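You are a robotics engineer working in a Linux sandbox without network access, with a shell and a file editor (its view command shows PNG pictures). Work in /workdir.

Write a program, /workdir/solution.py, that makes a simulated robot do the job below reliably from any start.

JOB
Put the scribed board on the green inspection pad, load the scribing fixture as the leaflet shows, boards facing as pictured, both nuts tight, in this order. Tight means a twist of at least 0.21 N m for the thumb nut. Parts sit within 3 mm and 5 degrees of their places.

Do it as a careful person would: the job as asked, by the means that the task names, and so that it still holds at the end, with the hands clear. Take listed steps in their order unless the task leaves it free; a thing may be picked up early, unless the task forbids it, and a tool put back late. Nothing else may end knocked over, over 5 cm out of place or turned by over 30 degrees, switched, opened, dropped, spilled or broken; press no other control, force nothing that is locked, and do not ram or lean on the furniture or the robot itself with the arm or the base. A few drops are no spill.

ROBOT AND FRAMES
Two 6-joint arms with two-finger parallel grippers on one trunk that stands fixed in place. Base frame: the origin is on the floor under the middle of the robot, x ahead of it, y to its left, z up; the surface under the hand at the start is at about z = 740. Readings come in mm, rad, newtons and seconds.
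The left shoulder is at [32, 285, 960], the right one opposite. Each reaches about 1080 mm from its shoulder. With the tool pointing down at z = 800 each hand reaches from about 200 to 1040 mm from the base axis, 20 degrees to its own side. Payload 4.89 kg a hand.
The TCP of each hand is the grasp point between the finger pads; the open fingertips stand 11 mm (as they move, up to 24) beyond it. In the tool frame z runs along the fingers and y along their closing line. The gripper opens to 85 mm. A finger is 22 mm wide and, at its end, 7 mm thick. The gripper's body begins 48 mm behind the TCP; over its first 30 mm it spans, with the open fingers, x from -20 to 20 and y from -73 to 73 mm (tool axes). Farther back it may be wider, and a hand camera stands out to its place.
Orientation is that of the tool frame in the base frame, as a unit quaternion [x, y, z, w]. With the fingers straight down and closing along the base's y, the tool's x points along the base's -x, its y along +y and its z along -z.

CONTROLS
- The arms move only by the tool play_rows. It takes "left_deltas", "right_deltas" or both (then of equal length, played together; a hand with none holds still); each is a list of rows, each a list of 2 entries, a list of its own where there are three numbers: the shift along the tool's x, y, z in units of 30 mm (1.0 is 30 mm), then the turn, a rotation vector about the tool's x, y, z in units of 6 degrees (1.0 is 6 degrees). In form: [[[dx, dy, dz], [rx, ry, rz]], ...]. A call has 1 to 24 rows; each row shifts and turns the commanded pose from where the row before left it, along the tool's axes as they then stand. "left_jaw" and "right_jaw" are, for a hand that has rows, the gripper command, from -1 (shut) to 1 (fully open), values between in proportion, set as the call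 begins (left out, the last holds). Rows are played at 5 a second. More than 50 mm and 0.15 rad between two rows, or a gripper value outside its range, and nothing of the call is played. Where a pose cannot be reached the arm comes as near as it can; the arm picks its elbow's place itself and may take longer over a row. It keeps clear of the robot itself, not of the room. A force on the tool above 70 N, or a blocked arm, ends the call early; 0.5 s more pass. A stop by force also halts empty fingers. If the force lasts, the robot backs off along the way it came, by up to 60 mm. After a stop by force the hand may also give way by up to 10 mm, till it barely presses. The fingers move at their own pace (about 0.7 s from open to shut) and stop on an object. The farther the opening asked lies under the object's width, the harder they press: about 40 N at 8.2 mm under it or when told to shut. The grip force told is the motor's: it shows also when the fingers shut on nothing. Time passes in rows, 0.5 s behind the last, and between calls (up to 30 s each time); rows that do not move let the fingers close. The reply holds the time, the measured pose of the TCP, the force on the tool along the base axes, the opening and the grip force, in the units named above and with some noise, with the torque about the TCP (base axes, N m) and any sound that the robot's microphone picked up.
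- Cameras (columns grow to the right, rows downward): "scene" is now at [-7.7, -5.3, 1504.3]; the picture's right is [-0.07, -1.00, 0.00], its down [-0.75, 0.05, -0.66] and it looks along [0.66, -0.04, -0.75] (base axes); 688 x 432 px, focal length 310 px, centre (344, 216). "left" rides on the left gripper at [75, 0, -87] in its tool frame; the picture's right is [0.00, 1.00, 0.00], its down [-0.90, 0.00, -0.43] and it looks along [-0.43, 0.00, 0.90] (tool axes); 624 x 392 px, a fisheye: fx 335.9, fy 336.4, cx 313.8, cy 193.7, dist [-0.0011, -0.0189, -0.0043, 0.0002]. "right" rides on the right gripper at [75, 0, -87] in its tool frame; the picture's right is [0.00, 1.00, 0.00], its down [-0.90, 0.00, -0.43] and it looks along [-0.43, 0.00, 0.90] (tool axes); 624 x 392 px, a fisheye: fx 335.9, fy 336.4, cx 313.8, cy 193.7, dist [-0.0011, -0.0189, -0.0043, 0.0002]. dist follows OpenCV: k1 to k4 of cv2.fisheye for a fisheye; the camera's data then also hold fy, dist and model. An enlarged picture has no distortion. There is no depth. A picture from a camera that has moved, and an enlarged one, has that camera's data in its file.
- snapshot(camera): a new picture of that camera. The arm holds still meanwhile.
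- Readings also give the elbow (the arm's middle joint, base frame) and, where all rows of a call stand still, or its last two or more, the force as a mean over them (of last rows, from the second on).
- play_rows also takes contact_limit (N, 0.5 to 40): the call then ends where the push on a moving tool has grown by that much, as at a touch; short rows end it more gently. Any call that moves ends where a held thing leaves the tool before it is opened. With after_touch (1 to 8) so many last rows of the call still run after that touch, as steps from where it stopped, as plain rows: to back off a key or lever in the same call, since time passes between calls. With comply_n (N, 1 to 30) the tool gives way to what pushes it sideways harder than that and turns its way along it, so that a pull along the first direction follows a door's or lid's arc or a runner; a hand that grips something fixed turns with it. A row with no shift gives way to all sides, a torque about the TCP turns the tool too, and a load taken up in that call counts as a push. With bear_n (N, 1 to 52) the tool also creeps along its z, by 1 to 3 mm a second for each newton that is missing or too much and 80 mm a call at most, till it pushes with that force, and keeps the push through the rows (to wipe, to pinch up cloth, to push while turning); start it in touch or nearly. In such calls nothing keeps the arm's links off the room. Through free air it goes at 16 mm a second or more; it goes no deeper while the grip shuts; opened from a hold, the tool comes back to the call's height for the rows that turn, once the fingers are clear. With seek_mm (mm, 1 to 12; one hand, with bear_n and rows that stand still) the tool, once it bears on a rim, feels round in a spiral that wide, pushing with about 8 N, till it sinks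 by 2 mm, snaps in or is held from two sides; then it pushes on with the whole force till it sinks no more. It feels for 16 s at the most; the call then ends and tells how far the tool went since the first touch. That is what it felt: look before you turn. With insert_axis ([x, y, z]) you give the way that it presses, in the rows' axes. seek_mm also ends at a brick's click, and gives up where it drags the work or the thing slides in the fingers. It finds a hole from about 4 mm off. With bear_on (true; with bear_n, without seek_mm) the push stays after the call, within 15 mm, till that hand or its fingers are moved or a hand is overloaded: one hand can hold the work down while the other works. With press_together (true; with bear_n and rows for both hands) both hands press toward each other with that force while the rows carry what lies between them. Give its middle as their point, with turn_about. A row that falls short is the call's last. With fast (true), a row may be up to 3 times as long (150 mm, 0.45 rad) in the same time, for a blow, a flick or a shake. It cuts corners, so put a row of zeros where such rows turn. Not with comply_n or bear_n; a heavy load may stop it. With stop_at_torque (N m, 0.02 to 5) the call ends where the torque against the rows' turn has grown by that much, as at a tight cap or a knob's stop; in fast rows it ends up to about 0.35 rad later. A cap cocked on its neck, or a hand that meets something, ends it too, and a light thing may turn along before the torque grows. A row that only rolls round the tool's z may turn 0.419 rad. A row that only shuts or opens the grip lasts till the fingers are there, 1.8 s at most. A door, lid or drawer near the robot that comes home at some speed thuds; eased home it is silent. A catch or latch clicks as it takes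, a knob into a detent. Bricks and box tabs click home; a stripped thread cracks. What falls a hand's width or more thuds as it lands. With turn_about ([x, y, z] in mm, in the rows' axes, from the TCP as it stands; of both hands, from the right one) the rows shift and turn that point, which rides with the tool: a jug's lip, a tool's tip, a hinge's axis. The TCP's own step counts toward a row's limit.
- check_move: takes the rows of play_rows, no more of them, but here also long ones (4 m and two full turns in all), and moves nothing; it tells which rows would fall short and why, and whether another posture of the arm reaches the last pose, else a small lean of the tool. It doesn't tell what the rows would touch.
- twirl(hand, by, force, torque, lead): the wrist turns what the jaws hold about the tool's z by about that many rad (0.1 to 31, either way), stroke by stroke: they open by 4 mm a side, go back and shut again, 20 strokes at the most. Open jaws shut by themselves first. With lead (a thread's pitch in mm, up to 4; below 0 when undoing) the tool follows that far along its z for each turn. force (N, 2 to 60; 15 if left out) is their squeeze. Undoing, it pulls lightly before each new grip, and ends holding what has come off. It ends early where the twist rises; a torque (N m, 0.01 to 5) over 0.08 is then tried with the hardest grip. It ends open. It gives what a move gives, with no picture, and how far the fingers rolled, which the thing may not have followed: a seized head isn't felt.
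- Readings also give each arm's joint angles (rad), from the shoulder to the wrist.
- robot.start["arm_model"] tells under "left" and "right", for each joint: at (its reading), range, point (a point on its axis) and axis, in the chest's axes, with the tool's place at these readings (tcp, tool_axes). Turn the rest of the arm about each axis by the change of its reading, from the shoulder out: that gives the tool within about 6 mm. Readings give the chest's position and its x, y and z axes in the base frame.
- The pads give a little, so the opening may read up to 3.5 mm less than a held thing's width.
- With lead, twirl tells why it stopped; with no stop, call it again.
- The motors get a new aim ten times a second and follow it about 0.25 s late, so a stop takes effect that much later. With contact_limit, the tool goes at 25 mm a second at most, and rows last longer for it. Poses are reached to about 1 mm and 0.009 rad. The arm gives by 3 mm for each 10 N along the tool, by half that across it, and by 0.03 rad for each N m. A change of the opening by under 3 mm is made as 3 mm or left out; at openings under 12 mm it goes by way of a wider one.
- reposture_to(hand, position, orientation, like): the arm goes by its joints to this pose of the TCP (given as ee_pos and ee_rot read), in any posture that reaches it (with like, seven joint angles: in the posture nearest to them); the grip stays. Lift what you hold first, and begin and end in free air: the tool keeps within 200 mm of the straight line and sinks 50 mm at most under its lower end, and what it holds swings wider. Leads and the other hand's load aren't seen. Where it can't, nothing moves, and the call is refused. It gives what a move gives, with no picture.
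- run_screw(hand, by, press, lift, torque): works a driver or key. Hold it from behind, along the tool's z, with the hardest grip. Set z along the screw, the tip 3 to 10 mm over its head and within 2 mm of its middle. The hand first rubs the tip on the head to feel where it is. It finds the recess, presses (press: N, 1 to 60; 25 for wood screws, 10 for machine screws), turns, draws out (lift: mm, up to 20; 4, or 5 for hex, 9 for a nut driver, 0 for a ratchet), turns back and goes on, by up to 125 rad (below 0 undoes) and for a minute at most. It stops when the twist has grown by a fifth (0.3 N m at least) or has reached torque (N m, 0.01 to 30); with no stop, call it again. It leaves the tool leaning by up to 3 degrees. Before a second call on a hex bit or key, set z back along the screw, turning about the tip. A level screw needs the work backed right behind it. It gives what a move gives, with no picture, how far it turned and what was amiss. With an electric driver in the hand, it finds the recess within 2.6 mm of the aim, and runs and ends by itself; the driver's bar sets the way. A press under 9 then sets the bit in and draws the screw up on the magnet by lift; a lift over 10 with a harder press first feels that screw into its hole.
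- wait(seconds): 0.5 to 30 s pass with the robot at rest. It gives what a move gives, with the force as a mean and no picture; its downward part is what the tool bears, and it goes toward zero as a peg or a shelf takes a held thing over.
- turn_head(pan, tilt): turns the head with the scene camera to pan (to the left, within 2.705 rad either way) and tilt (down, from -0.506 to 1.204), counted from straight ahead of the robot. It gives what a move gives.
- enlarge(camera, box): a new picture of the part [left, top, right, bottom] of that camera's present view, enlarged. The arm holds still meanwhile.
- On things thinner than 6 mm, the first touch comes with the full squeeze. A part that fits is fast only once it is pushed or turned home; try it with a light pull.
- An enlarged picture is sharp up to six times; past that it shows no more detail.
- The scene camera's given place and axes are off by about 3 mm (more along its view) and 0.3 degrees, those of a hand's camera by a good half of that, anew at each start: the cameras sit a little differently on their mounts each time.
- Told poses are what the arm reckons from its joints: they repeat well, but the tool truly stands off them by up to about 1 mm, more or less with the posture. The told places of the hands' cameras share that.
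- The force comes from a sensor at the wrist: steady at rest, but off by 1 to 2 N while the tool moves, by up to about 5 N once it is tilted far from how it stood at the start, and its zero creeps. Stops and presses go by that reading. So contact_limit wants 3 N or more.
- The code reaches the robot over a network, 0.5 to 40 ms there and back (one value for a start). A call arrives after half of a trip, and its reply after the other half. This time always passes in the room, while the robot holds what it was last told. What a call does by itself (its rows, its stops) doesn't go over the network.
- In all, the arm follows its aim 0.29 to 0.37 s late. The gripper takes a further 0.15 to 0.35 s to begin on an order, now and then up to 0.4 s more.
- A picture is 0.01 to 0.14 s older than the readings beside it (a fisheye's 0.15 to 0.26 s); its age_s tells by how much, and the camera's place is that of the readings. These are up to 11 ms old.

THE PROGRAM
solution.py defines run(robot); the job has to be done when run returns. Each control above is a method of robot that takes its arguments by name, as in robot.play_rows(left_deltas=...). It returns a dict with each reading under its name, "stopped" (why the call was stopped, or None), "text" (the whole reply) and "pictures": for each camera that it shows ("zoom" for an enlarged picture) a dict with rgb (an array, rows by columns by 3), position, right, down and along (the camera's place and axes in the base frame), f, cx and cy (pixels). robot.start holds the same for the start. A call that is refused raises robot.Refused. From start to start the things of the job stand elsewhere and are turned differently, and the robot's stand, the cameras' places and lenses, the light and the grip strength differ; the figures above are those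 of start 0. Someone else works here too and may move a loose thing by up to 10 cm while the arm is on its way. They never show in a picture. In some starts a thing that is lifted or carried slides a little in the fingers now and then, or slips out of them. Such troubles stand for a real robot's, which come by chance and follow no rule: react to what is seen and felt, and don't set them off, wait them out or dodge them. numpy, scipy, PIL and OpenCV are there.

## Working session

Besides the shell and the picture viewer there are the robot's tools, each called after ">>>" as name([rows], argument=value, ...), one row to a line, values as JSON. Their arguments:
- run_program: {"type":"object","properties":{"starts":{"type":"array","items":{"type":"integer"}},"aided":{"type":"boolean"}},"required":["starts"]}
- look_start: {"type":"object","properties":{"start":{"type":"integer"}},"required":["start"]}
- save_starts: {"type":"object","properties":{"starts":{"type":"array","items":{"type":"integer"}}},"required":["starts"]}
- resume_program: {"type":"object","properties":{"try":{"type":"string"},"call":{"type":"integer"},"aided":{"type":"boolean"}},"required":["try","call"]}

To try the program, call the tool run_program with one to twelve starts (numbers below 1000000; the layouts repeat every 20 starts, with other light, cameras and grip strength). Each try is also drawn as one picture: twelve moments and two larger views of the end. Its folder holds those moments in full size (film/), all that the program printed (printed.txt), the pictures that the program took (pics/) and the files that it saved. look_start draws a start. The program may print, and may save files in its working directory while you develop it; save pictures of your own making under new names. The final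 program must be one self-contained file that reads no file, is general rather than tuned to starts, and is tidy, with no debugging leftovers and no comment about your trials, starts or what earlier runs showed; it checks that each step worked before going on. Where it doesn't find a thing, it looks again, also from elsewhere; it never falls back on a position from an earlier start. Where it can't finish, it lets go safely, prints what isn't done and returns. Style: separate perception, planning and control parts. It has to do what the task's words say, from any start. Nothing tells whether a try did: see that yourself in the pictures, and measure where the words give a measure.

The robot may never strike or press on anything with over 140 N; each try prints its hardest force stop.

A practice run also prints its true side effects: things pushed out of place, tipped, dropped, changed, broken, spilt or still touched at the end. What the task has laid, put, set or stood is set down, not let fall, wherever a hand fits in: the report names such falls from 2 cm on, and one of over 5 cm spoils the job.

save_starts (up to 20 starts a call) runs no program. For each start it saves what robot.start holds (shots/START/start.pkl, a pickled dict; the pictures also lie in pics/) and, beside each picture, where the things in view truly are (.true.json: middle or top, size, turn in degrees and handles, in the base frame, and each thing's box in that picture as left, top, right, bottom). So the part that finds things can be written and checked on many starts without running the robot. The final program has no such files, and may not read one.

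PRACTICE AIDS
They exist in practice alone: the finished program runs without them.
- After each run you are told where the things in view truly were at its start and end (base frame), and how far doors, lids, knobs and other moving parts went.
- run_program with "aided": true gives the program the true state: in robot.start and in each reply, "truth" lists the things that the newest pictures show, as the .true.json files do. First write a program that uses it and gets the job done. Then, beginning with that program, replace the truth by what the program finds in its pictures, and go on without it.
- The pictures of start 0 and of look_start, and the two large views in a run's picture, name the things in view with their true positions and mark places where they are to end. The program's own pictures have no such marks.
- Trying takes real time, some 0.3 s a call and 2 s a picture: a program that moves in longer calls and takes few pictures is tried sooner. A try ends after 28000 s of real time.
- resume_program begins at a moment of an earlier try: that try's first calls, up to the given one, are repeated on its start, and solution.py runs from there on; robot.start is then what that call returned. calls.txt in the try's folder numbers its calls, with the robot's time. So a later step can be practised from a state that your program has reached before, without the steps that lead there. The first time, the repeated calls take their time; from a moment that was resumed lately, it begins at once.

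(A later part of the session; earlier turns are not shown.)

View /workdir/out/t.jpg

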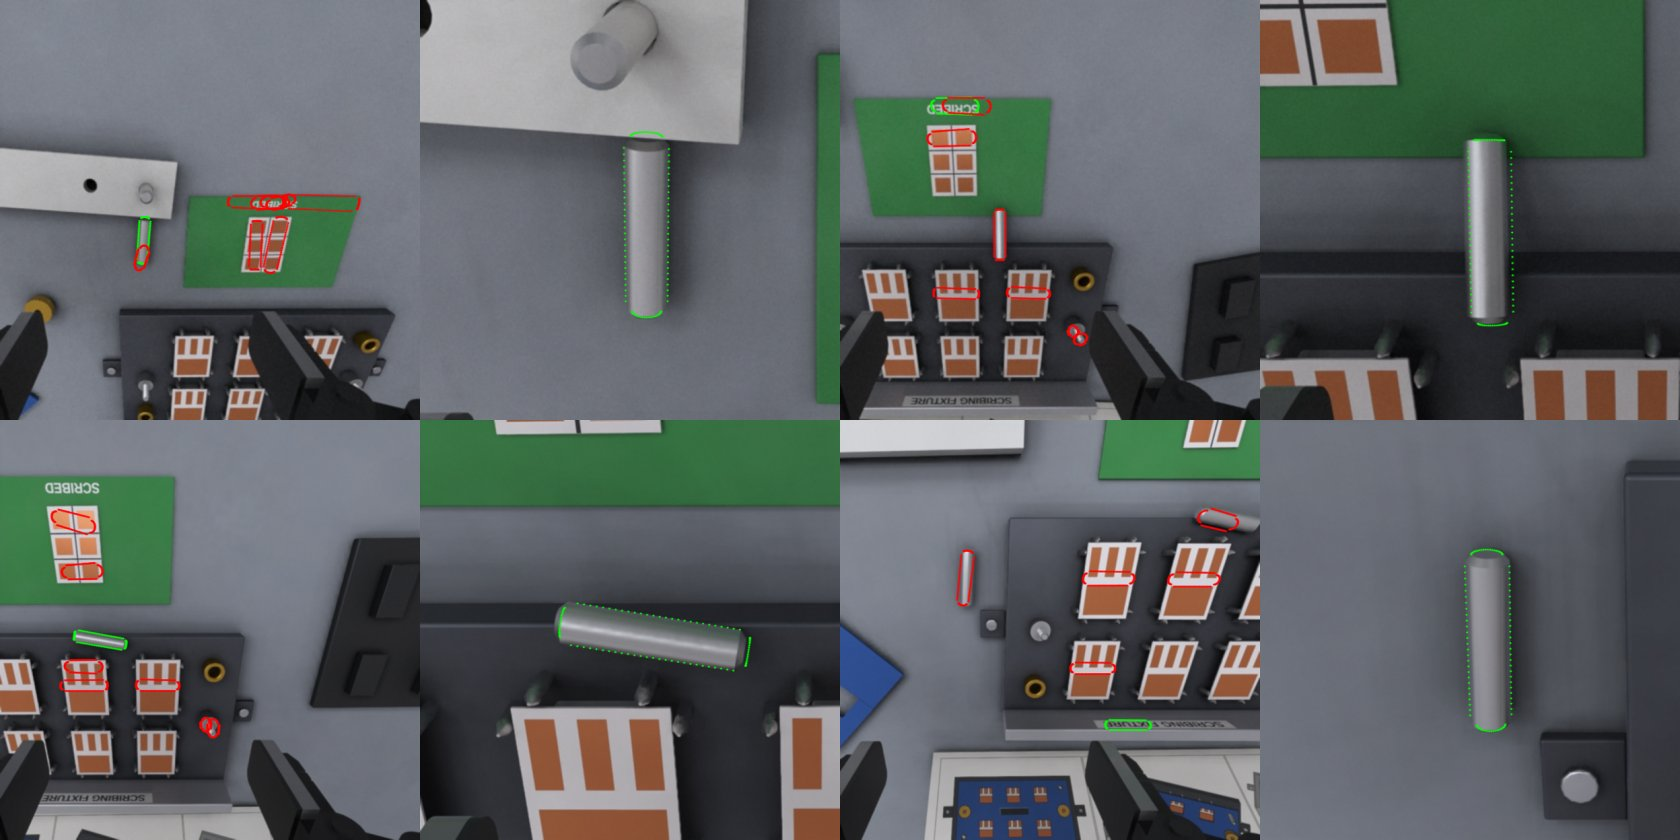

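```bash
cd /workdir && wc -l src/*.py dev/*.py && cat src/10_geometry.py && cat build.sh resume.sh
```

```text
   135 src/10_geometry.py
   623 src/20_perception.py
   401 src/30_planning.py
   131 src/40_control.py
   474 src/50_task.py
   155 dev/dbg.py
    40 dev/e1.py
    38 dev/e2.py
    38 dev/e3.py
    14 dev/e4.py
    31 dev/lib0.py
    18 dev/mont.py
    22 dev/off.py
  1058 dev/proto1.py
    10 dev/slides.py
    10 dev/sum.py
    14 dev/t_arm.py
    25 dev/t_scene.py
    14 dev/t_stray.py
    10 dev/tile.py
    35 dev/util.py
  3296 total
"""Unload the scribed board and load the scribing fixture as its leaflet shows.

Order of work: scribed board to the green pad, six copper boards into the nests
(large copper field toward the fence), two locating pins into the bushes, the
window mask over pins and studs, two thumb nuts screwed tight.

Lengths are in mm and angles in rad. A pose is a 4 x 4 matrix. The frame of a
part lies in the middle of its top face, with z up.
"""
from collections import namedtuple
from functools import lru_cache
from itertools import product

import cv2
import numpy as np
from scipy.optimize import least_squares
from scipy.spatial.transform import Rotation

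# =============================================================================
# Geometry: poses and the dimensions of the things
# =============================================================================

TABLE_Z, TABLE_X, TABLE_Y = 740.0, (330.0, 1020.0), (-590.0, 590.0)

# In the tool frame: the gripper's body and the hand's camera, as low and high corners.
BODY_BOXES = [((-20, -73, -78), (20, 73, -48)), ((-42, -73, -160), (42, 73, -78))]
CAMERA_BOX = ((20, -30, -130), (100, 30, -70))
FINGER_HALF_WIDTH = 11.0
POINT_DOWN = np.diag([-1.0, 1.0, -1.0, 1.0])

# The fixture's frame lies level with the nests' tops, x toward the fence.
NEST_HEIGHT = 24.0
BASE_HALF, BASE_TOP = (80.0, 138.0), -10.0
NESTS = [(x, y) for x in (36.0, -36.0) for y in (-64.0, 0.0, 64.0)]
NEST_HALF = (23.0, 11.0)
NEST_DOTS = np.array([(x + d, y, 0.0) for x, y in NESTS for d in (-14, 0, 14)])
GUIDE_PINS = [(x + i * a, y + j * b) for x, y in NESTS for a, b in ((29, 13), (21, 21))
              for i in (-1, 1) for j in (-1, 1)]
GUIDE_TOP = 4.0
BUSHES, BUSH_RADIUS, BUSH_TOP = [(-52.0, 113.0), (52.0, -113.0)], 9.0, 2.0
STUDS, STUD_TOP, SPACER_RADIUS, SPACER_TOP = [(0.0, 113.0), (0.0, -113.0)], 22.0, 8.0, 5.0
FENCE_X, FENCE_TOP = (80.0, 92.0), 26.0

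# The leaflet leans back somewhere behind this line of the fixture's frame.
LEAFLET_FOOT, LEAFLET_SLOPE, LEAFLET_SPAN, LEAFLET_HEIGHT = 108.0, 0.5, (-225.0, 340.0), 270.0

BOARD_HALF, BOARD_THICKNESS = (27.0, 19.0), 1.6
BOARD_COPPER = [(13.0, 0.0, 11.0, 16.0)] + [(-14.0, y, 10.0, 3.5) for y in (-12.5, 0, 12.5)]
SCRIBED_COPPER = [(x, y, 6.0, 6.5) for x in (-18, 0, 18) for y in (-9.5, 9.5)]
FEED_HEIGHT, PAD_HEIGHT, PAD_HALF = 18.0, 2.0, (45.0, 75.0)

PIN_RADIUS, PIN_LENGTH, PIN_CHAMFER = 5.0, 44.0, 1.5
HOLDER_HALF, HOLDER_HEIGHT, HOLDER_FLOOR, HOLDER_HOLES = (95.0, 22.5), 16.0, 4.0, (27.0, 72.0)

MASK_HALF, MASK_HEIGHT, MASK_SEAT = (70.0, 130.0), 6.3, 8.3
MASK_WINDOWS = [(x, y, 17.0, 15.0) for x, y in NESTS]
MASK_HOLES = [(x, y, 5.5) for x, y in BUSHES] + [(x, y, 4.25) for x, y in STUDS]
HANDLE_HALF, HANDLE_HEIGHT = (6.0, 32.0), 23.7

NUT_RADIUS, NUT_HEIGHT, NUT_RIM, NUT_BORE = 13.8, 14.6, 10.0, 3.25
BOSS_RADIUS, THREAD_PITCH = 7.0, 1.0


def pose(position=(0.0, 0.0, 0.0), yaw=0.0, turn=None):
    """Pose at a position, turned about z or by a rotation vector."""
    matrix = np.eye(4)
    matrix[:3, :3] = Rotation.from_rotvec([0, 0, yaw] if turn is None else turn).as_matrix()
    matrix[:3, 3] = position
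    return matrix


def inverse(frame):
    return np.linalg.inv(frame)


def apply(frame, points):
    return np.asarray(points, float) @ frame[:3, :3].T + frame[:3, 3]


def shifted(frame, shift):
    """The pose moved along the base axes."""
    return pose(shift) @ frame


def raised(frame, height):
    return shifted(frame, (0, 0, height))


def turn_between(first, second):
    """Rotation vector, in base axes, from the first pose to the second."""
    return Rotation.from_matrix(second[:3, :3] @ first[:3, :3].T).as_rotvec()


def yaw_of(frame):
    """Turn about the vertical that is left when the tilt is taken out."""
    return float(np.arctan2(frame[1, 0] - frame[0, 1], frame[0, 0] + frame[1, 1]))


def tilt_of(frame):
    return float(np.arccos(np.clip(frame[2, 2], -1, 1)))


def levelled(frame):
    return pose(frame[:3, 3], yaw_of(frame))


def distance(first, second):
    """Level distance between two poses."""
    return float(np.linalg.norm(first[:2, 3] - second[:2, 3]))


def wrap(angle):
    return (angle + np.pi) % (2 * np.pi) - np.pi


def corners(half_x, half_y, heights=(0.0,)):
    return np.array([(i * half_x, j * half_y, z) for i in (-1, 1) for j in (-1, 1) for z in heights])


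def tip_reach(opening):
    """How far the fingertips stand beyond the TCP; they swing on 57 mm links."""
    return np.sqrt(57.15 ** 2 - (opening / 2 - 6.0) ** 2) - 33.0


def finger_boxes(opening):
    """Boxes in the tool frame that enclose the fingers, from their tips back."""
    tip, inner = tip_reach(opening), opening / 2
    boxes = []
    for half_width, thickness, start, end in ((11, 7.5, tip - 6, tip), (11, 11, tip - 12, tip - 5),
                                              (11, 14, tip - 40, tip - 11), (20, 34, -48, tip - 38)):
        boxes.append(((-half_width, inner, start), (half_width, inner + thickness, end)))
        boxes.append(((-half_width, -inner - thickness, start), (half_width, -inner, end)))
    return boxes


#!/bin/bash
cd /workdir; cat src/*.py > solution.py; [ "$1" = final ] || cat dev/dbg.py >> solution.py; python3 -m py_compile solution.py && wc -l solution.py; date
#!/bin/bash
# resume.sh try call [hookfile]
cd /workdir; ./build.sh
python3 - "$@" <<'PY'
import sys,zlib,base64
b=base64.b64encode(zlib.compress(open('runs/%s/state%03d.pkl'%(sys.argv[1],int(sys.argv[2])),'rb').read())).decode()
with open('solution.py','a') as f:
    f.write('_BLOB = "%s"\n'%b)
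    if len(sys.argv)>3: f.write(open(sys.argv[3]).read())
PY
```

```bash
cd /workdir && cat src/20_perception.py | head -420
```

```text
# =============================================================================
# Perception: pictures in, poses out
# =============================================================================

TABLE_COLOUR = np.array([124.0, 129.0, 139.0])
HUES = {"copper": (5, 30, 0.38), "brass": (31, 66, 0.45), "green": (95, 165, 0.28),
        "blue": (200, 240, 0.36)}

Match = namedtuple("Match", "score pose")
Fit = namedtuple("Fit", "pose support visible")
Edges = namedtuple("Edges", "points along outward channel sign")


def camera_pose(picture):
    frame = pose(picture["position"])
    frame[:3, :3] = np.column_stack([picture["right"], picture["down"], picture["along"]])
    return frame


def to_pixels(lens, local):
    """Pixels of points given in a camera's frame, through its own lens."""
    x, y, z = np.moveaxis(local, -1, 0)
    if lens.get("model") == "fisheye":
        radius = np.maximum(np.hypot(x, y), 1e-9)
        angle = np.arctan2(radius, z)
        scale = angle * np.polyval([*lens["dist"][::-1], 1.0], angle ** 2) / radius
    else:
        scale = 1.0 / np.maximum(z, 1e-3)
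    return np.stack([lens["cx"] + lens["f"] * x * scale,
                     lens["cy"] + lens.get("fy", lens["f"]) * y * scale], -1)


def sample(image, pixels, outside=None):
    """Image values at the pixels; beyond the image, the given value or the nearest."""
    if not pixels.size:
        return np.zeros(pixels.shape[:-1])
    pixels = pixels.astype(np.float32)
    return cv2.remap(image, pixels[..., 0], pixels[..., 1], cv2.INTER_LINEAR, borderValue=outside or 0,
                     borderMode=cv2.BORDER_REPLICATE if outside is None else cv2.BORDER_CONSTANT)


def white_balance(picture):
    """Channel gains that give the table top its known colour."""
    grid = np.mgrid[330:760:6, -520:520:6]
    table = np.stack([grid[0], grid[1], np.full(grid[0].shape, TABLE_Z)], -1)
    pixels = to_pixels(picture, apply(inverse(camera_pose(picture)), table))
    colours = sample(picture["rgb"], pixels, 0).reshape(-1, 3).astype(float)
    colours = colours[(colours.min(1) > 55) & (colours.min(1) > 0.72 * colours.max(1))]
    return TABLE_COLOUR / np.median(colours, axis=0)


class View:
    """A white-balanced picture with the pose of its camera."""

    def __init__(self, picture, gains, mount=np.eye(4), tool=None, opening=None):
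        self.lens = picture
        self.told = camera_pose(picture)
        self.pose = self.told @ mount
        self.tool, self.opening = tool, opening
        self.rgb = cv2.GaussianBlur((picture["rgb"] * gains).astype(np.float32), (0, 0), 0.8)
        self._channels = {}

    @property
    def eye(self):
        return self.pose[:3, 3]

    def project(self, points):
        return to_pixels(self.lens, apply(inverse(self.pose), points))

    def scale(self, point):
        """Pixels per mm at a point."""
        return self.lens["f"] / max(apply(inverse(self.pose), point)[2], 1.0)

    def at_height(self, point, z):
        """The point of height z on the same line of sight."""
        ray = point - self.eye
        return self.eye + ray * (z - self.eye[2]) / ray[2]

    def sees(self, points):
        """Which points are in the picture and not behind the hand's own gripper."""
        pixels = self.project(points)
        height, width = self.rgb.shape[:2]
        seen = np.all((pixels > 4) & (pixels < (width - 5, height - 5)), axis=-1)
        if self.tool is not None:
            eye = apply(inverse(self.tool), self.eye)
            rays = apply(inverse(self.tool), points) - eye + 1e-9
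            for low, high in np.array(BODY_BOXES + finger_boxes(self.opening)):
                first, second = (low - (1.5, 0.5, 1.5) - eye) / rays, (high + (1.5, 0.5, 1.5) - eye) / rays
                enter = np.minimum(first, second).max(-1)
                seen &= ~((enter < np.maximum(first, second).min(-1)) & (enter < 1))
        return seen

    def channel(self, name):
        if name not in self._channels:
            self._channels[name] = self._make_channel(name).astype(np.float32)
        return self._channels[name]

    def _make_channel(self, name):
        red, green, blue = np.moveaxis(self.rgb, -1, 0)
        if name in HUES:
            low, high, least = HUES[name]
            hue, saturation, value = np.moveaxis(cv2.cvtColor(self.rgb, cv2.COLOR_RGB2HSV), -1, 0)
            return (hue > low) & (hue < high) & (saturation > least) & (value > 40)
        if name == "gleam":
            scale = self.scale(self.at_height(self.eye + self.pose[:3, 2], TABLE_Z))
            wide, narrow = (cv2.getStructuringElement(cv2.MORPH_ELLIPSE, (int(mm * scale) | 1,) * 2) for mm in (11, 6))
            return (np.minimum(cv2.morphologyEx(self.channel("grey"), cv2.MORPH_TOPHAT, wide) / 50, 1) *
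                    (1 - cv2.dilate(self.channel("copper"), narrow)))
        return {"grey": lambda: (red + green + blue) / 3, "white": lambda: blue,
                "yellowness": lambda: (red + green) / 2 - blue, "blueness": lambda: blue - red,
                "greenness": lambda: green - (red + blue) / 2,
                "dark": lambda: np.clip((120 - self.channel("grey")) / 40, 0, 1)}[name]()

    def gradient(self, name, blur):
        """A channel's smoothed gradient, evened out so that faint edges count nearly as strong ones do."""
        if (name, blur) not in self._channels:
            slopes = blur * np.dstack(np.gradient(cv2.GaussianBlur(self.channel(name), (0, 0), blur))[::-1])
            size = np.linalg.norm(slopes, axis=-1, keepdims=True)
            self._channels[name, blur] = (slopes / (size + (4 if name == "grey" else 12))).astype(np.float32)
        return self._channels[name, blur]

    def rectify(self, name, frame, half, step):
        """A channel on the x-y plane of a frame; rows run along x, columns along y."""
        counts = np.round(np.array(half) / step).astype(int)
        grid = np.mgrid[-counts[0]:counts[0] + 1, -counts[1]:counts[1] + 1] * step
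        points = np.stack([grid[0], grid[1], np.zeros(grid[0].shape)], -1)
        image = self.channel(name)
        blur = 0.4 * step * self.scale(frame[:3, 3])
        if blur > 1:
            image = cv2.GaussianBlur(image, (0, 0), blur)
        outside = TABLE_COLOUR.mean() if name == "grey" else 0.0
        return sample(image, self.project(apply(frame, points)), outside), points


# ---- Finding things: patterns matched in rectified pictures ------------------

Pattern = namedtuple("Pattern", "channel radius step yaws least regions")


def in_rectangles(x, y, rectangles, margin=0.0):
    return np.any([(abs(x - cx) < hx + margin) & (abs(y - cy) < hy + margin)
                   for cx, cy, hx, hy in rectangles], axis=0)


def board_regions(copper):
    def regions(x, y):
        field = in_rectangles(x, y, copper)
        return field, in_rectangles(x, y, [(0, 0, *BOARD_HALF)], 1.0) & ~field
    return regions


def slab_regions(half, margin, holes=()):
    def regions(x, y):
        solid = in_rectangles(x, y, [(0, 0, *half)])
        if holes:
            solid &= ~in_rectangles(x, y, holes)
        return solid, in_rectangles(x, y, [(0, 0, *half)], margin) & ~solid
    return regions


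def fixture_regions(x, y):
    nests = in_rectangles(x, y, [(*nest, *NEST_HALF) for nest in NESTS])
    return in_rectangles(x, y, [(0, 0, *BASE_HALF)], -8.0) & ~nests, nests


def nut_regions(x, y):
    radius = np.hypot(x, y)
    return (radius > 5) & (radius < NUT_RADIUS), (radius > NUT_RADIUS + 6) & (radius < 24)


def pin_regions(x, y):
    return (abs(x) < 19) & (abs(y) < 2.5), (abs(x) < 19) & (abs(y) > 4.5) & (abs(y) < 7)


def degrees(start, stop, step):
    return np.radians(np.arange(start, stop, step))


FIXTURE_PATTERN = Pattern("dark", 160, 2.0, degrees(-45, 46, 3), 0.6, fixture_regions)
PAD_PATTERN = Pattern("green", 105, 2.0, degrees(-90, 90, 5), 0.5, slab_regions(PAD_HALF, 10))
MASK_PATTERN = Pattern("blue", 165, 2.0, degrees(-90, 90, 2), 0.3,
                       slab_regions(MASK_HALF, 10, MASK_WINDOWS))
HOLDER_PATTERN = Pattern("grey", 115, 1.5, degrees(0, 180, 2), 42, slab_regions(HOLDER_HALF, 10))
BOARD_PATTERN = Pattern("copper", 35, 1.0, degrees(0, 360, 4), 0.25, board_regions(BOARD_COPPER))
SCRIBED_PATTERN = Pattern("copper", 35, 1.0, degrees(-90, 90, 4), 0.25, board_regions(SCRIBED_COPPER))
NUT_PATTERN = Pattern("brass", 25, 1.0, [0.0], 0.3, nut_regions)
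PIN_PATTERN = Pattern("gleam", 21, 0.75, degrees(0, 180, 5), 0.25, pin_regions)


def match(view, pattern, centre, half, apart):
    """Places on a level plane where the pattern fits, best first.

    The score is the channel's mean inside the pattern less its mean around it.
    """
    frame = pose(centre)
    image, points = view.rectify(pattern.channel, frame, np.add(half, (pattern.radius,) * 2),
                                 pattern.step)
    count = int(round(pattern.radius / pattern.step))
    u, v = np.mgrid[-count:count + 1, -count:count + 1] * pattern.step
    points = points[count:-count, count:-count]
    scores, yaws = np.full(points.shape[:2], -np.inf), np.zeros(points.shape[:2])
    for yaw in pattern.yaws:
        c, s = np.cos(yaw), np.sin(yaw)
        inside, around = pattern.regions(c * u + s * v, c * v - s * u)
        weights = (inside / inside.sum() - around / around.sum()).astype(np.float32)
        score = cv2.matchTemplate(image, weights, cv2.TM_CCORR)
        yaws[score > scores] = yaw
        scores = np.maximum(scores, score)
    found = []
    while scores.max() > pattern.least:
        best = np.unravel_index(scores.argmax(), scores.shape)
        near = np.linalg.norm(points - points[best], axis=-1)
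        top = (near < 4 * pattern.step) & (scores > 0.98 * scores[best])
        found.append(Match(scores[best], pose(apply(frame, points[top].mean(0)), yaws[best])))
        scores[near < apart] = -np.inf
    return found


def shown_on_leaflet(view, point, fixture):
    """Whether the line of sight to a point passes where the leaflet may stand."""
    eye, target = apply(inverse(fixture), [view.eye, point]) + (0, 0, NEST_HEIGHT)
    before, behind = (p[0] - LEAFLET_FOOT - LEAFLET_SLOPE * p[2] for p in (eye, target))
    if before >= 0 or behind <= 0:
        return False
    crossing = eye + (target - eye) * before / (before - behind)
    return LEAFLET_SPAN[0] < crossing[1] < LEAFLET_SPAN[1] and crossing[2] < LEAFLET_HEIGHT


# ---- Measuring things: outlines fitted to the edges in pictures --------------

def line_edges(start, end, outward, channel, sign, spacing):
    """Edge points on a line; with sign 1 the channel falls outward, with 0 either way."""
    start, end = np.array(start, float), np.array(end, float)
    length = np.linalg.norm(end - start)
    shares = np.linspace(1.2 / length, 1 - 1.2 / length, max(2, int(length / spacing)))[:, None]
    ones = np.ones_like(shares)
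    return Edges(start + shares * (end - start), ones * (end - start) / length,
                 ones * np.array(outward, float), channel, sign)


def rectangle_edges(rectangle, channel, sign, spacing):
    x, y, hx, hy = rectangle
    return ([line_edges((x + i * hx, y - hy, 0), (x + i * hx, y + hy, 0), (i, 0, 0), channel, sign, spacing)
             for i in (-1, 1)] +
            [line_edges((x - hx, y + j * hy, 0), (x + hx, y + j * hy, 0), (0, j, 0), channel, sign, spacing)
             for j in (-1, 1)])


def arc_edges(centre, radius, channel, sign, count, middle=0.0, half_span=np.pi):
    angles = middle + half_span * (2 * (np.arange(count) + 0.5) / count - 1)
    outward = np.stack([np.cos(angles), np.sin(angles), np.zeros(count)], -1)
    return Edges(np.add(centre, radius * outward), np.cross((0, 0, 1.0), outward), outward, channel, sign)


def cylinder_edges(eye, radius, top, bottom, channel, sign, spacing):
    """Outline of a cylinder about z as seen from an eye: upper end, lower end and sides."""
    facing = np.arctan2(eye[1], eye[0])
    grazing = np.arccos(min(radius / max(np.hypot(eye[0], eye[1]), 1e-6), 1.0))
    edges = []
    for end, way in ((top, 1), (bottom, -1)):
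        in_sight = way * (eye[2] - end) > 0
        middle, half_span = (facing + np.pi, np.pi - grazing) if in_sight else (facing, grazing)
        count = int(2 * half_span * radius / spacing) * int(in_sight or grazing > 1.0)
        arc = arc_edges((0, 0, end), radius, channel, sign, count, middle, half_span)
        edges.append(arc._replace(outward=arc.outward + (0, 0, way)))
    for angle in (facing - grazing, facing + grazing) * int(grazing > 1.0):
        side = np.array([np.cos(angle), np.sin(angle), 0.0])
        edges.append(line_edges(radius * side + (0, 0, top), radius * side + (0, 0, bottom),
                                side, channel, sign, spacing))
    return edges


def only(edges, keep):
    return edges._replace(points=edges.points[keep], along=edges.along[keep], outward=edges.outward[keep])


def board_outline(copper):
    edges = [e for field in copper for e in rectangle_edges(field, "white", -1, 2.0)]
    return lambda eye: edges


def holder_outline(eye):
    return rectangle_edges((0, 0, *HOLDER_HALF), "grey", 1, 3.0)


def pad_outline(eye):
    return rectangle_edges((0, 0, *PAD_HALF), "greenness", 1, 3.0)


def mask_outline(eye):
    """Edges of the mask's top face that hide what lies below them, as seen from the eye."""
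    edges = rectangle_edges((0, 0, *MASK_HALF), "blueness", 1, 4.0)
    edges += [e for window in MASK_WINDOWS for e in rectangle_edges(window, "blueness", -1, 3.0)]
    edges += [arc_edges((x, y, 0), radius, "blueness", -1, 16) for x, y, radius in MASK_HOLES]
    clean = []
    for e in edges:
        rays = eye - e.points
        behind_handle = e.points + rays * (HANDLE_HEIGHT / rays[:, 2:])
        hidden = np.any([in_rectangles(*(e.points + share * (behind_handle - e.points))[:, :2].T,
                                       [(0, 0, *HANDLE_HALF)], 1.5) for share in np.linspace(0, 1, 6)], axis=0)
        clean.append(only(e, (e.sign * np.sum(rays * e.outward, -1) < 0) & ~hidden))
    return clean


def clear_of(edges, eye, radius, top, bottom):
    """The edge points whose line of sight misses a cylinder about z."""
    kept = []
    for e in edges:
        rays = (eye - e.points) / np.linalg.norm(eye - e.points, axis=1, keepdims=True)
        x, y, z = (e.points + np.arange(-28.0, 28.0, 1.0)[:, None, None] * rays).T
        kept.append(only(e, ~np.any((np.hypot(x, y) < radius) & (z < top) & (z > bottom), axis=1)))
    return kept


def nut_outline(eye):
    """The knurled rim and the boss under it, with the bore of the end that faces the eye."""
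    rim, boss = (NUT_RADIUS, -0.4, -NUT_RIM), (BOSS_RADIUS, -NUT_RIM, -NUT_HEIGHT)
    edges = (clear_of(cylinder_edges(eye, *rim, "yellowness", 1, 1.2), eye, *boss) +
             clear_of(cylinder_edges(eye, *boss, "yellowness", 1, 1.2), eye, *rim))
    aside = np.hypot(*eye[:2])
    if abs(eye[2]) > 0.4 * aside:
        edges.append(arc_edges((0, 0, -NUT_HEIGHT * (eye[2] < 0)), NUT_BORE, "yellowness", -1, 30))
    return edges


def standing_pin_outline(eye):
    """The chamfered head and the upper flanks; the mirror-like rest shows no dependable edges."""
    return ([arc_edges((0, 0, -PIN_CHAMFER), PIN_RADIUS, "grey", 0, 36),
             arc_edges((0, 0, 0), PIN_RADIUS - PIN_CHAMFER, "grey", 0, 36)] +
            cylinder_edges(eye, PIN_RADIUS, -PIN_CHAMFER, -28.0, "grey", 0, 2.0)[2:])


def lying_pin_outline(eye):
    ends = cylinder_edges(eye, PIN_RADIUS - PIN_CHAMFER, 0.0, -PIN_LENGTH, "grey", 0, 0.5)[:2]
    return ends + cylinder_edges(eye, PIN_RADIUS, -PIN_CHAMFER, PIN_CHAMFER - PIN_LENGTH, "grey", 0, 1.5)[2:]


def outline_in_view(view, frame, outline):
    """The points of an outline that a view can show, and which of all points they are.

    With them come their pixels, the outward normals in the picture, their channels and signs.
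    """
    parts = [e for e in outline(apply(inverse(frame), view.eye)) if len(e.points)]
    points, along, outward = (np.vstack([e[k] for e in parts]) for k in range(3))
    names = np.concatenate([[e.channel] * len(e.points) for e in parts])
    signs = np.concatenate([[e.sign] * len(e.points) for e in parts])
    seen = view.sees(apply(frame, points))
    points, along, outward, names, signs = (a[seen] for a in (points, along, outward, names, signs))
    pixels = view.project(apply(frame, points))
    normals = (view.project(apply(frame, points + 0.05 * along)) - pixels)[:, ::-1] * (1, -1)
    normals /= np.linalg.norm(normals, axis=1, keepdims=True) + 1e-12
    normals *= np.sign(np.sum(normals * (view.project(apply(frame, points + 0.05 * outward)) - pixels), 1))[:, None]
    return seen, points, pixels, normals, names, signs


def find_edge_points(view, frame, outline, reach):
    """Search the picture across each visible outline point for its edge.

    Returns which points are visible and, for those, the points, the pixels found,
    the normals in the picture, the edges' signs and which of them have an edge.
    """
    seen, points, pixels, normals, names, signs = outline_in_view(view, frame, outline)
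    tangents = normals[:, ::-1] * (1, -1)
    span = int(np.ceil(reach * view.scale(frame[:3, 3]))) + 2
    steps = np.arange(-span - 1, span + 2)
    profiles = np.zeros((len(points), len(steps)))
    for name in set(names):
        rows = names == name
        for aside in (-2, 0, 2):
            middle = pixels[rows] + aside * tangents[rows]
            profiles[rows] += sample(view.channel(name), middle[:, None] + steps[:, None] * normals[rows, None]) / 3
    slopes = profiles[:, :-2] - profiles[:, 2:]
    slopes = np.where(signs[:, None] == 0, abs(slopes), slopes * signs[:, None])
    peaks = (slopes[:, 1:-1] >= slopes[:, :-2]) & (slopes[:, 1:-1] >= slopes[:, 2:])
    merit = peaks * slopes[:, 1:-1] * np.exp(-(steps[2:-2] / span) ** 2)
    best, rows = merit.argmax(1) + 1, np.arange(len(points))
    before, peak, after = slopes[rows, best - 1], slopes[rows, best], slopes[rows, best + 1]
    offsets = steps[best + 1] + np.clip(0.5 * (before - after) / (before - 2 * peak + after - 1e-9), -1, 1)
    found = (merit.max(1, initial=0) > 0) & (peak > np.where(signs == 0, 3.0, 6.0))
    return seen, points, pixels + offsets[:, None] * normals, normals, signs, found


def fit_outline(views, outline, start, freedom, reaches):
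    """Move a pose till its outline lies on the edges in the pictures.

    freedom gives how far the pose may be off at the start: shifts along and
    turns about its own axes. Support is the share of the visible outline with an edge.
    """
    freedom = np.append(freedom, 0.5)
    change, support = np.zeros(7), 0.0

    def placed(values):
        return start @ pose(values[:3], turn=values[3:6])

    for reach in reaches:
        searches = [(view, *find_edge_points(view, placed(change), outline, reach)) for view in views]
        found = np.concatenate([search[-1] for search in searches])
        if found.sum() < 15:
            return Fit(start, 0.0, 0.0)
        pixel = 1.0 / np.mean([view.scale(start[:3, 3]) for view in views])

        def misses(values):
            frame = placed(values)
            return pixel * np.concatenate(
                [np.sum((view.project(apply(frame, points)) - pixels) * normals, 1) + signs * values[6]
                 for view, _, points, pixels, normals, signs, _ in searches])[found]

        width = max(0.2 * reach, 0.7 * pixel)
        for _ in range(4):
            miss = misses(change)
            slopes = np.column_stack([(misses(change + step) - miss) / 1e-5 for step in 1e-5 * np.eye(7)])
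            weights = 1.0 / (1.0 + (miss / width) ** 2) ** 2 / (3 * width) ** 2
            normal = slopes.T @ (slopes * weights[:, None]) + np.diag(freedom ** -2.0)
            change = change - np.linalg.solve(normal, slopes.T @ (weights * miss) + change / freedom ** 2)
        support = np.sum(abs(misses(change)) < max(0.25, 1.2 * pixel)) / len(found)
    return Fit(placed(change), float(support), np.mean([search[1].mean() for search in searches]))


def sweep(views, outline, middle, attitudes, places, cell):
    """Slide an outline over the pictures; for each attitude its best pose, the best of all first.
```

```bash
cd /workdir && sed -n 420,623p src/20_perception.py
```

```text
    """Slide an outline over the pictures; for each attitude its best pose, the best of all first.

    middle is the point of the part that is tried round each of the places.
    """
    shifts = np.mgrid[-5:6, -5:6].reshape(2, -1).T * cell
    centres = places[:, None] + np.pad(shifts, ((0, 0), (0, 1)))
    moves = [view.project(centres) - view.project(places)[:, None] for view in views]
    results = []
    for attitude in attitudes:
        frame = attitude @ pose(-middle)
        scores, count = np.zeros(centres.shape[:2]), 0
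        for view, move in zip(views, moves):
            seen, points, _, normals, names, signs = outline_in_view(view, shifted(frame, places.mean(0)), outline)
            count += len(seen)
            every = slice(None, None, len(points) // 70 + 1)
            if len(points):
                pixels = view.project(apply(frame, points[every]) + places[:, None])[:, None] + move[:, :, None]
                blur = round(0.6 * cell * view.scale(places.mean(0)), 1)
                slopes = sample(view.gradient(names[0], blur), pixels.reshape(scores.size, -1, 2))
                falls = -np.einsum("ijk,jk->ij", slopes, normals[every].astype(np.float32))
                falls = np.where(signs[every] == 0, abs(falls), falls * signs[every])
                scores += falls.mean(1).reshape(scores.shape) * len(points)
        best = np.unravel_index(scores.argmax(), scores.shape)
        results.append(Match(scores[best] / count, shifted(frame, centres[best])))
    return sorted(results, key=lambda result: -result.score)


def locate_fixture(view, rough):
    """The fixture's pose as one close view shows it, or None."""
    pattern = FIXTURE_PATTERN._replace(step=1.0, yaws=yaw_of(rough) + degrees(-4, 5, 1), least=0.4)
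    return next((found.pose for found in match(view, pattern, rough[:3, 3], (30, 30), 100)), None)


def find_dots(view, fixture):
    """The nests' dark dots that this view shows: their indices and their pixels."""
    indices, pixels = [], []
    for index in np.flatnonzero(view.sees(apply(fixture, NEST_DOTS))):
        frame = fixture @ pose(NEST_DOTS[index])
        patch, points = view.rectify("grey", frame, (6.0, 6.0), 0.15)
        level = np.median(patch)
        darkest = np.unravel_index(cv2.GaussianBlur(patch, (0, 0), 5).argmin(), patch.shape)
        radius = np.linalg.norm(points - points[darkest], axis=-1)
        ring = patch[(radius > 2.2) & (radius < 3.0)]
        if (abs(points[darkest]).max() > 3.8 or patch[darkest] > 0.7 * level or
                ring.min() < 0.8 * level or level < 90):
            continue
        weights = np.clip(0.9 * ring.mean() - patch, 0, None) * (radius < 2.2)
        indices.append(index)
        pixels.append(view.project(apply(frame, np.tensordot(weights, points, 2) / weights.sum())))
    return np.array(indices, int), np.array(pixels).reshape(-1, 2)


def calibrate(sightings, fixture):
    """Camera mounting error and fixture pose from the dots in several views.

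    The fixture's height is taken as given. Returns both and the typical miss in mm.
    """
    def unpack(values):
        return (pose(values[:3], turn=values[3:6]),
                fixture @ pose((values[6], values[7], 0), turn=values[8:11]))

    def misses(values):
        mount, frame = unpack(values)
        return np.concatenate([
            ((to_pixels(view.lens, apply(inverse(view.told @ mount) @ frame, NEST_DOTS[indices])) - pixels)
             / view.scale(frame[:3, 3])).ravel() for view, indices, pixels in sightings])

    spread = np.array([3, 3, 3, 0.005, 0.005, 0.005, 20, 20, 0.002, 0.002, 0.2])
    values = least_squares(lambda v: np.append(np.arcsinh(misses(v) / 0.4), v / spread), np.zeros(11),
                           x_scale=spread).x
    return (*unpack(values), float(np.median(abs(misses(values)))))


# ---- The kinds of things -----------------------------------------------------

def attitudes(most, step, yaws=(0,)):
    """Turns that spread a part's z evenly within an angle of the vertical; all in degrees."""
    turns = [(0.0, 0.0, 0.0)]
    for tilt in degrees(step, most + 1, step):
        ways = np.linspace(0, 2 * np.pi, int(360 * np.sin(tilt) / step) + 1, endpoint=False)
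        turns += [(tilt * np.cos(way), tilt * np.sin(way), 0.0) for way in ways]
    return [pose(turn=turn) @ pose(yaw=np.radians(yaw)) for turn in turns for yaw in yaws]


# size: half extents and height; heights: over the table, where its top is likely to be;
# support: the least share of its outline that has to show; twins: the turns about z that
# leave it the same; attitudes: how it may lie after a fall, from its pattern's pose.
Kind = namedtuple("Kind", "name pattern outline size heights support twins attitudes")

HALF_TURNS, ANY_TURN = (0.0, np.pi), tuple(degrees(0, 360, 5))
BOARD = Kind("copper board", BOARD_PATTERN, board_outline(BOARD_COPPER), (*BOARD_HALF, BOARD_THICKNESS),
             (FEED_HEIGHT + 1.6, 3.0, NEST_HEIGHT + 4.0, 11.0), 0.7, (0.0,),
             attitudes(48, 16, (-9, 0, 9, 171, 180, 189)))
SCRIBED = Kind("scribed board", SCRIBED_PATTERN, board_outline(SCRIBED_COPPER), BOARD.size,
               (NEST_HEIGHT + 1.6, 3.0, 15.0), 0.7, HALF_TURNS, attitudes(48, 16, (-9, 0, 9, 90)))
PIN = Kind("locating pin", PIN_PATTERN, standing_pin_outline, (PIN_RADIUS, PIN_RADIUS, PIN_LENGTH),
           (10.0,), 0.5, ANY_TURN,
           [pose(yaw=yaw) @ pose(turn=(0, tilt, 0)) for yaw in degrees(-15, 16, 5) for tilt in degrees(45, 136, 15)])
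MASK = Kind("window mask", MASK_PATTERN, mask_outline, (*MASK_HALF, MASK_HEIGHT),
            (MASK_HEIGHT, 20.0, 35.0), 0.6, HALF_TURNS, attitudes(28, 7, (-6, -3, 0, 3, 6)))
NUT = Kind("thumb nut", NUT_PATTERN, nut_outline, (NUT_RADIUS, NUT_RADIUS, NUT_HEIGHT),
           (NUT_HEIGHT + 3.0, NUT_HEIGHT + 14.0, 45.0), 0.6, ANY_TURN, attitudes(180, 18))
HOLDER = Kind("pin holder", HOLDER_PATTERN, holder_outline, (*HOLDER_HALF, HOLDER_HEIGHT),
              (HOLDER_HEIGHT,), 0.6, HALF_TURNS, [])
PAD = Kind("inspection pad", PAD_PATTERN, pad_outline, (*PAD_HALF, PAD_HEIGHT), (PAD_HEIGHT,), 0.5, HALF_TURNS, [])
KINDS = (BOARD, SCRIBED, PIN, MASK, NUT, HOLDER, PAD)

# How far a pose may be off before a fit: shifts along its axes, turns about them.
ON_TABLE = (3.0, 3.0, 0.5, 0.003, 0.003, 0.05)
NEARBY = (2.0, 2.0, 4.0, 0.03, 0.03, 0.05)
ANYHOW = (4.0, 4.0, 8.0, 0.2, 0.2, 0.1)
SLIDING = (0.5, 1.0, 5.0, 0.01, 0.01, 0.01)

# The support from which a fit needs no second thought.
SURE = 0.85


def box_points(kind, frame, margin=7.0):
    """Corners of a box round a part."""
    half_x, half_y, height = kind.size
    return apply(frame, corners(half_x + margin, half_y + margin, (margin, -height - margin)))


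def middle_of(kind, frame=np.eye(4)):
    return apply(frame, (0, 0, -kind.size[2] / 2))


def outline_of(kind, frame):
    return lying_pin_outline if kind is PIN and tilt_of(frame) > 0.3 else kind.outline


def measure(view, kind, expected, guided=False):
    """The pose of a part that should be near the expected one, or None.

    A pin shows too little to tell all of its pose: it either rests on something
    or, guided by the fingers or a bush, can only be off along its length.
    """
    outline = outline_of(kind, expected)
    if kind is PIN:
        freedom = NEARBY if outline is lying_pin_outline else SLIDING if guided else ON_TABLE
        fit = fit_outline([view], outline, expected, freedom, (3, 2, 1, 0.5))
    else:
        fit = fit_outline([view], outline, expected, NEARBY, (2, 1, 0.5))
        if fit.support < SURE or tilt_of(inverse(expected) @ fit.pose) > 0.03:
            wider = fit_outline([view], outline, expected, ANYHOW, (6, 4, 2, 2, 1, 1, 0.5))
            fit = wider if wider.support > fit.support + 0.03 else fit
    return fit.pose if fit.support >= kind.support else None


def explain(views, view, kind, hint):
    """The best fit for a pattern found in one of the views: lying level if it does, else anyhow."""
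    def starts():
        if kind is not PIN:
            for height in kind.heights:
                yield pose(view.at_height(hint[:3, 3], TABLE_Z + height), yaw_of(hint))
        cell = max(1.5, 0.035 * kind.size[1])
        places = np.array([view.at_height(hint[:3, 3], z) for z in np.arange(TABLE_Z + 2, TABLE_Z + 52, 2.5 * cell)])
        turns = [pose(yaw=yaw_of(hint)) @ turn for turn in kind.attitudes]
        for found in sweep(views, outline_of(kind, pose(turn=(1, 0, 0))), middle_of(kind), turns, places, cell)[:8]:
            yield found.pose

    best = Fit(hint, 0.0, 0.0)
    for start in starts():
        fit = fit_outline(views, outline_of(kind, start), start, ANYHOW if kind.attitudes else ON_TABLE,
                          (4, 3, 2, 1, 0.6))
        best = max(best, fit, key=lambda fit: fit.support * min(fit.visible / 0.75, 1))
        if best.support > 0.92 and best.visible > 0.6:
            break
    return best._replace(support=best.support * min(best.visible / 0.75, 1))


def recognise(views, kind, centre, half, ignore=lambda view, hint: False):
    """Fits, the best first, for whatever looks like a part of this kind round a place."""
    level, apart = (*centre[:2], TABLE_Z + kind.heights[0]), max(1.4 * min(kind.size[:2]), 12)
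    hints = [(found, view) for view in views for found in match(view, kind.pattern, level, half, apart)[:12]]
    fits, doubts = [], 0
    for (_, hint), view in sorted(hints, key=lambda pair: -pair[0].score):
        if (doubts < 4 and view.sees(hint[:3, 3]) and not ignore(view, hint) and
                not any(covers(view, kind, fit.pose, hint) for fit in fits)):
            fits.append(explain(views, view, kind, hint))
            doubts += fits[-1].support < kind.support
    return sorted(fits, key=lambda fit: -fit.support)


def covers(view, kind, part, hint):
    """Whether a part accounts for a pattern found in a view."""
    middle = middle_of(kind, part)
    offset = apply(inverse(part), view.at_height(hint[:3, 3], middle[2])) - middle_of(kind)
    return np.all(abs(offset) < np.array(kind.size) * (1, 1, 0.5) + 5)


def pins_in_holder(views, holder):
    holes = [pose(apply(holder, (side * along, 0, HOLDER_FLOOR + PIN_LENGTH - HOLDER_HEIGHT)))
             for side in (-1, 1) for along in HOLDER_HOLES]
    return [fit_outline(views, PIN.outline, hole, (1, 1, 1, 0.02, 0.02, 0.001), (2, 1, 0.6)) for hole in holes]


def on_bench(view, frame, fixture):
    """Whether something seen can be a real thing on this table."""
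    x, y = frame[:2, 3]
    return (TABLE_X[0] < x < TABLE_X[1] and TABLE_Y[0] < y < TABLE_Y[1] and
            not shown_on_leaflet(view, frame[:3, 3], fixture))
```

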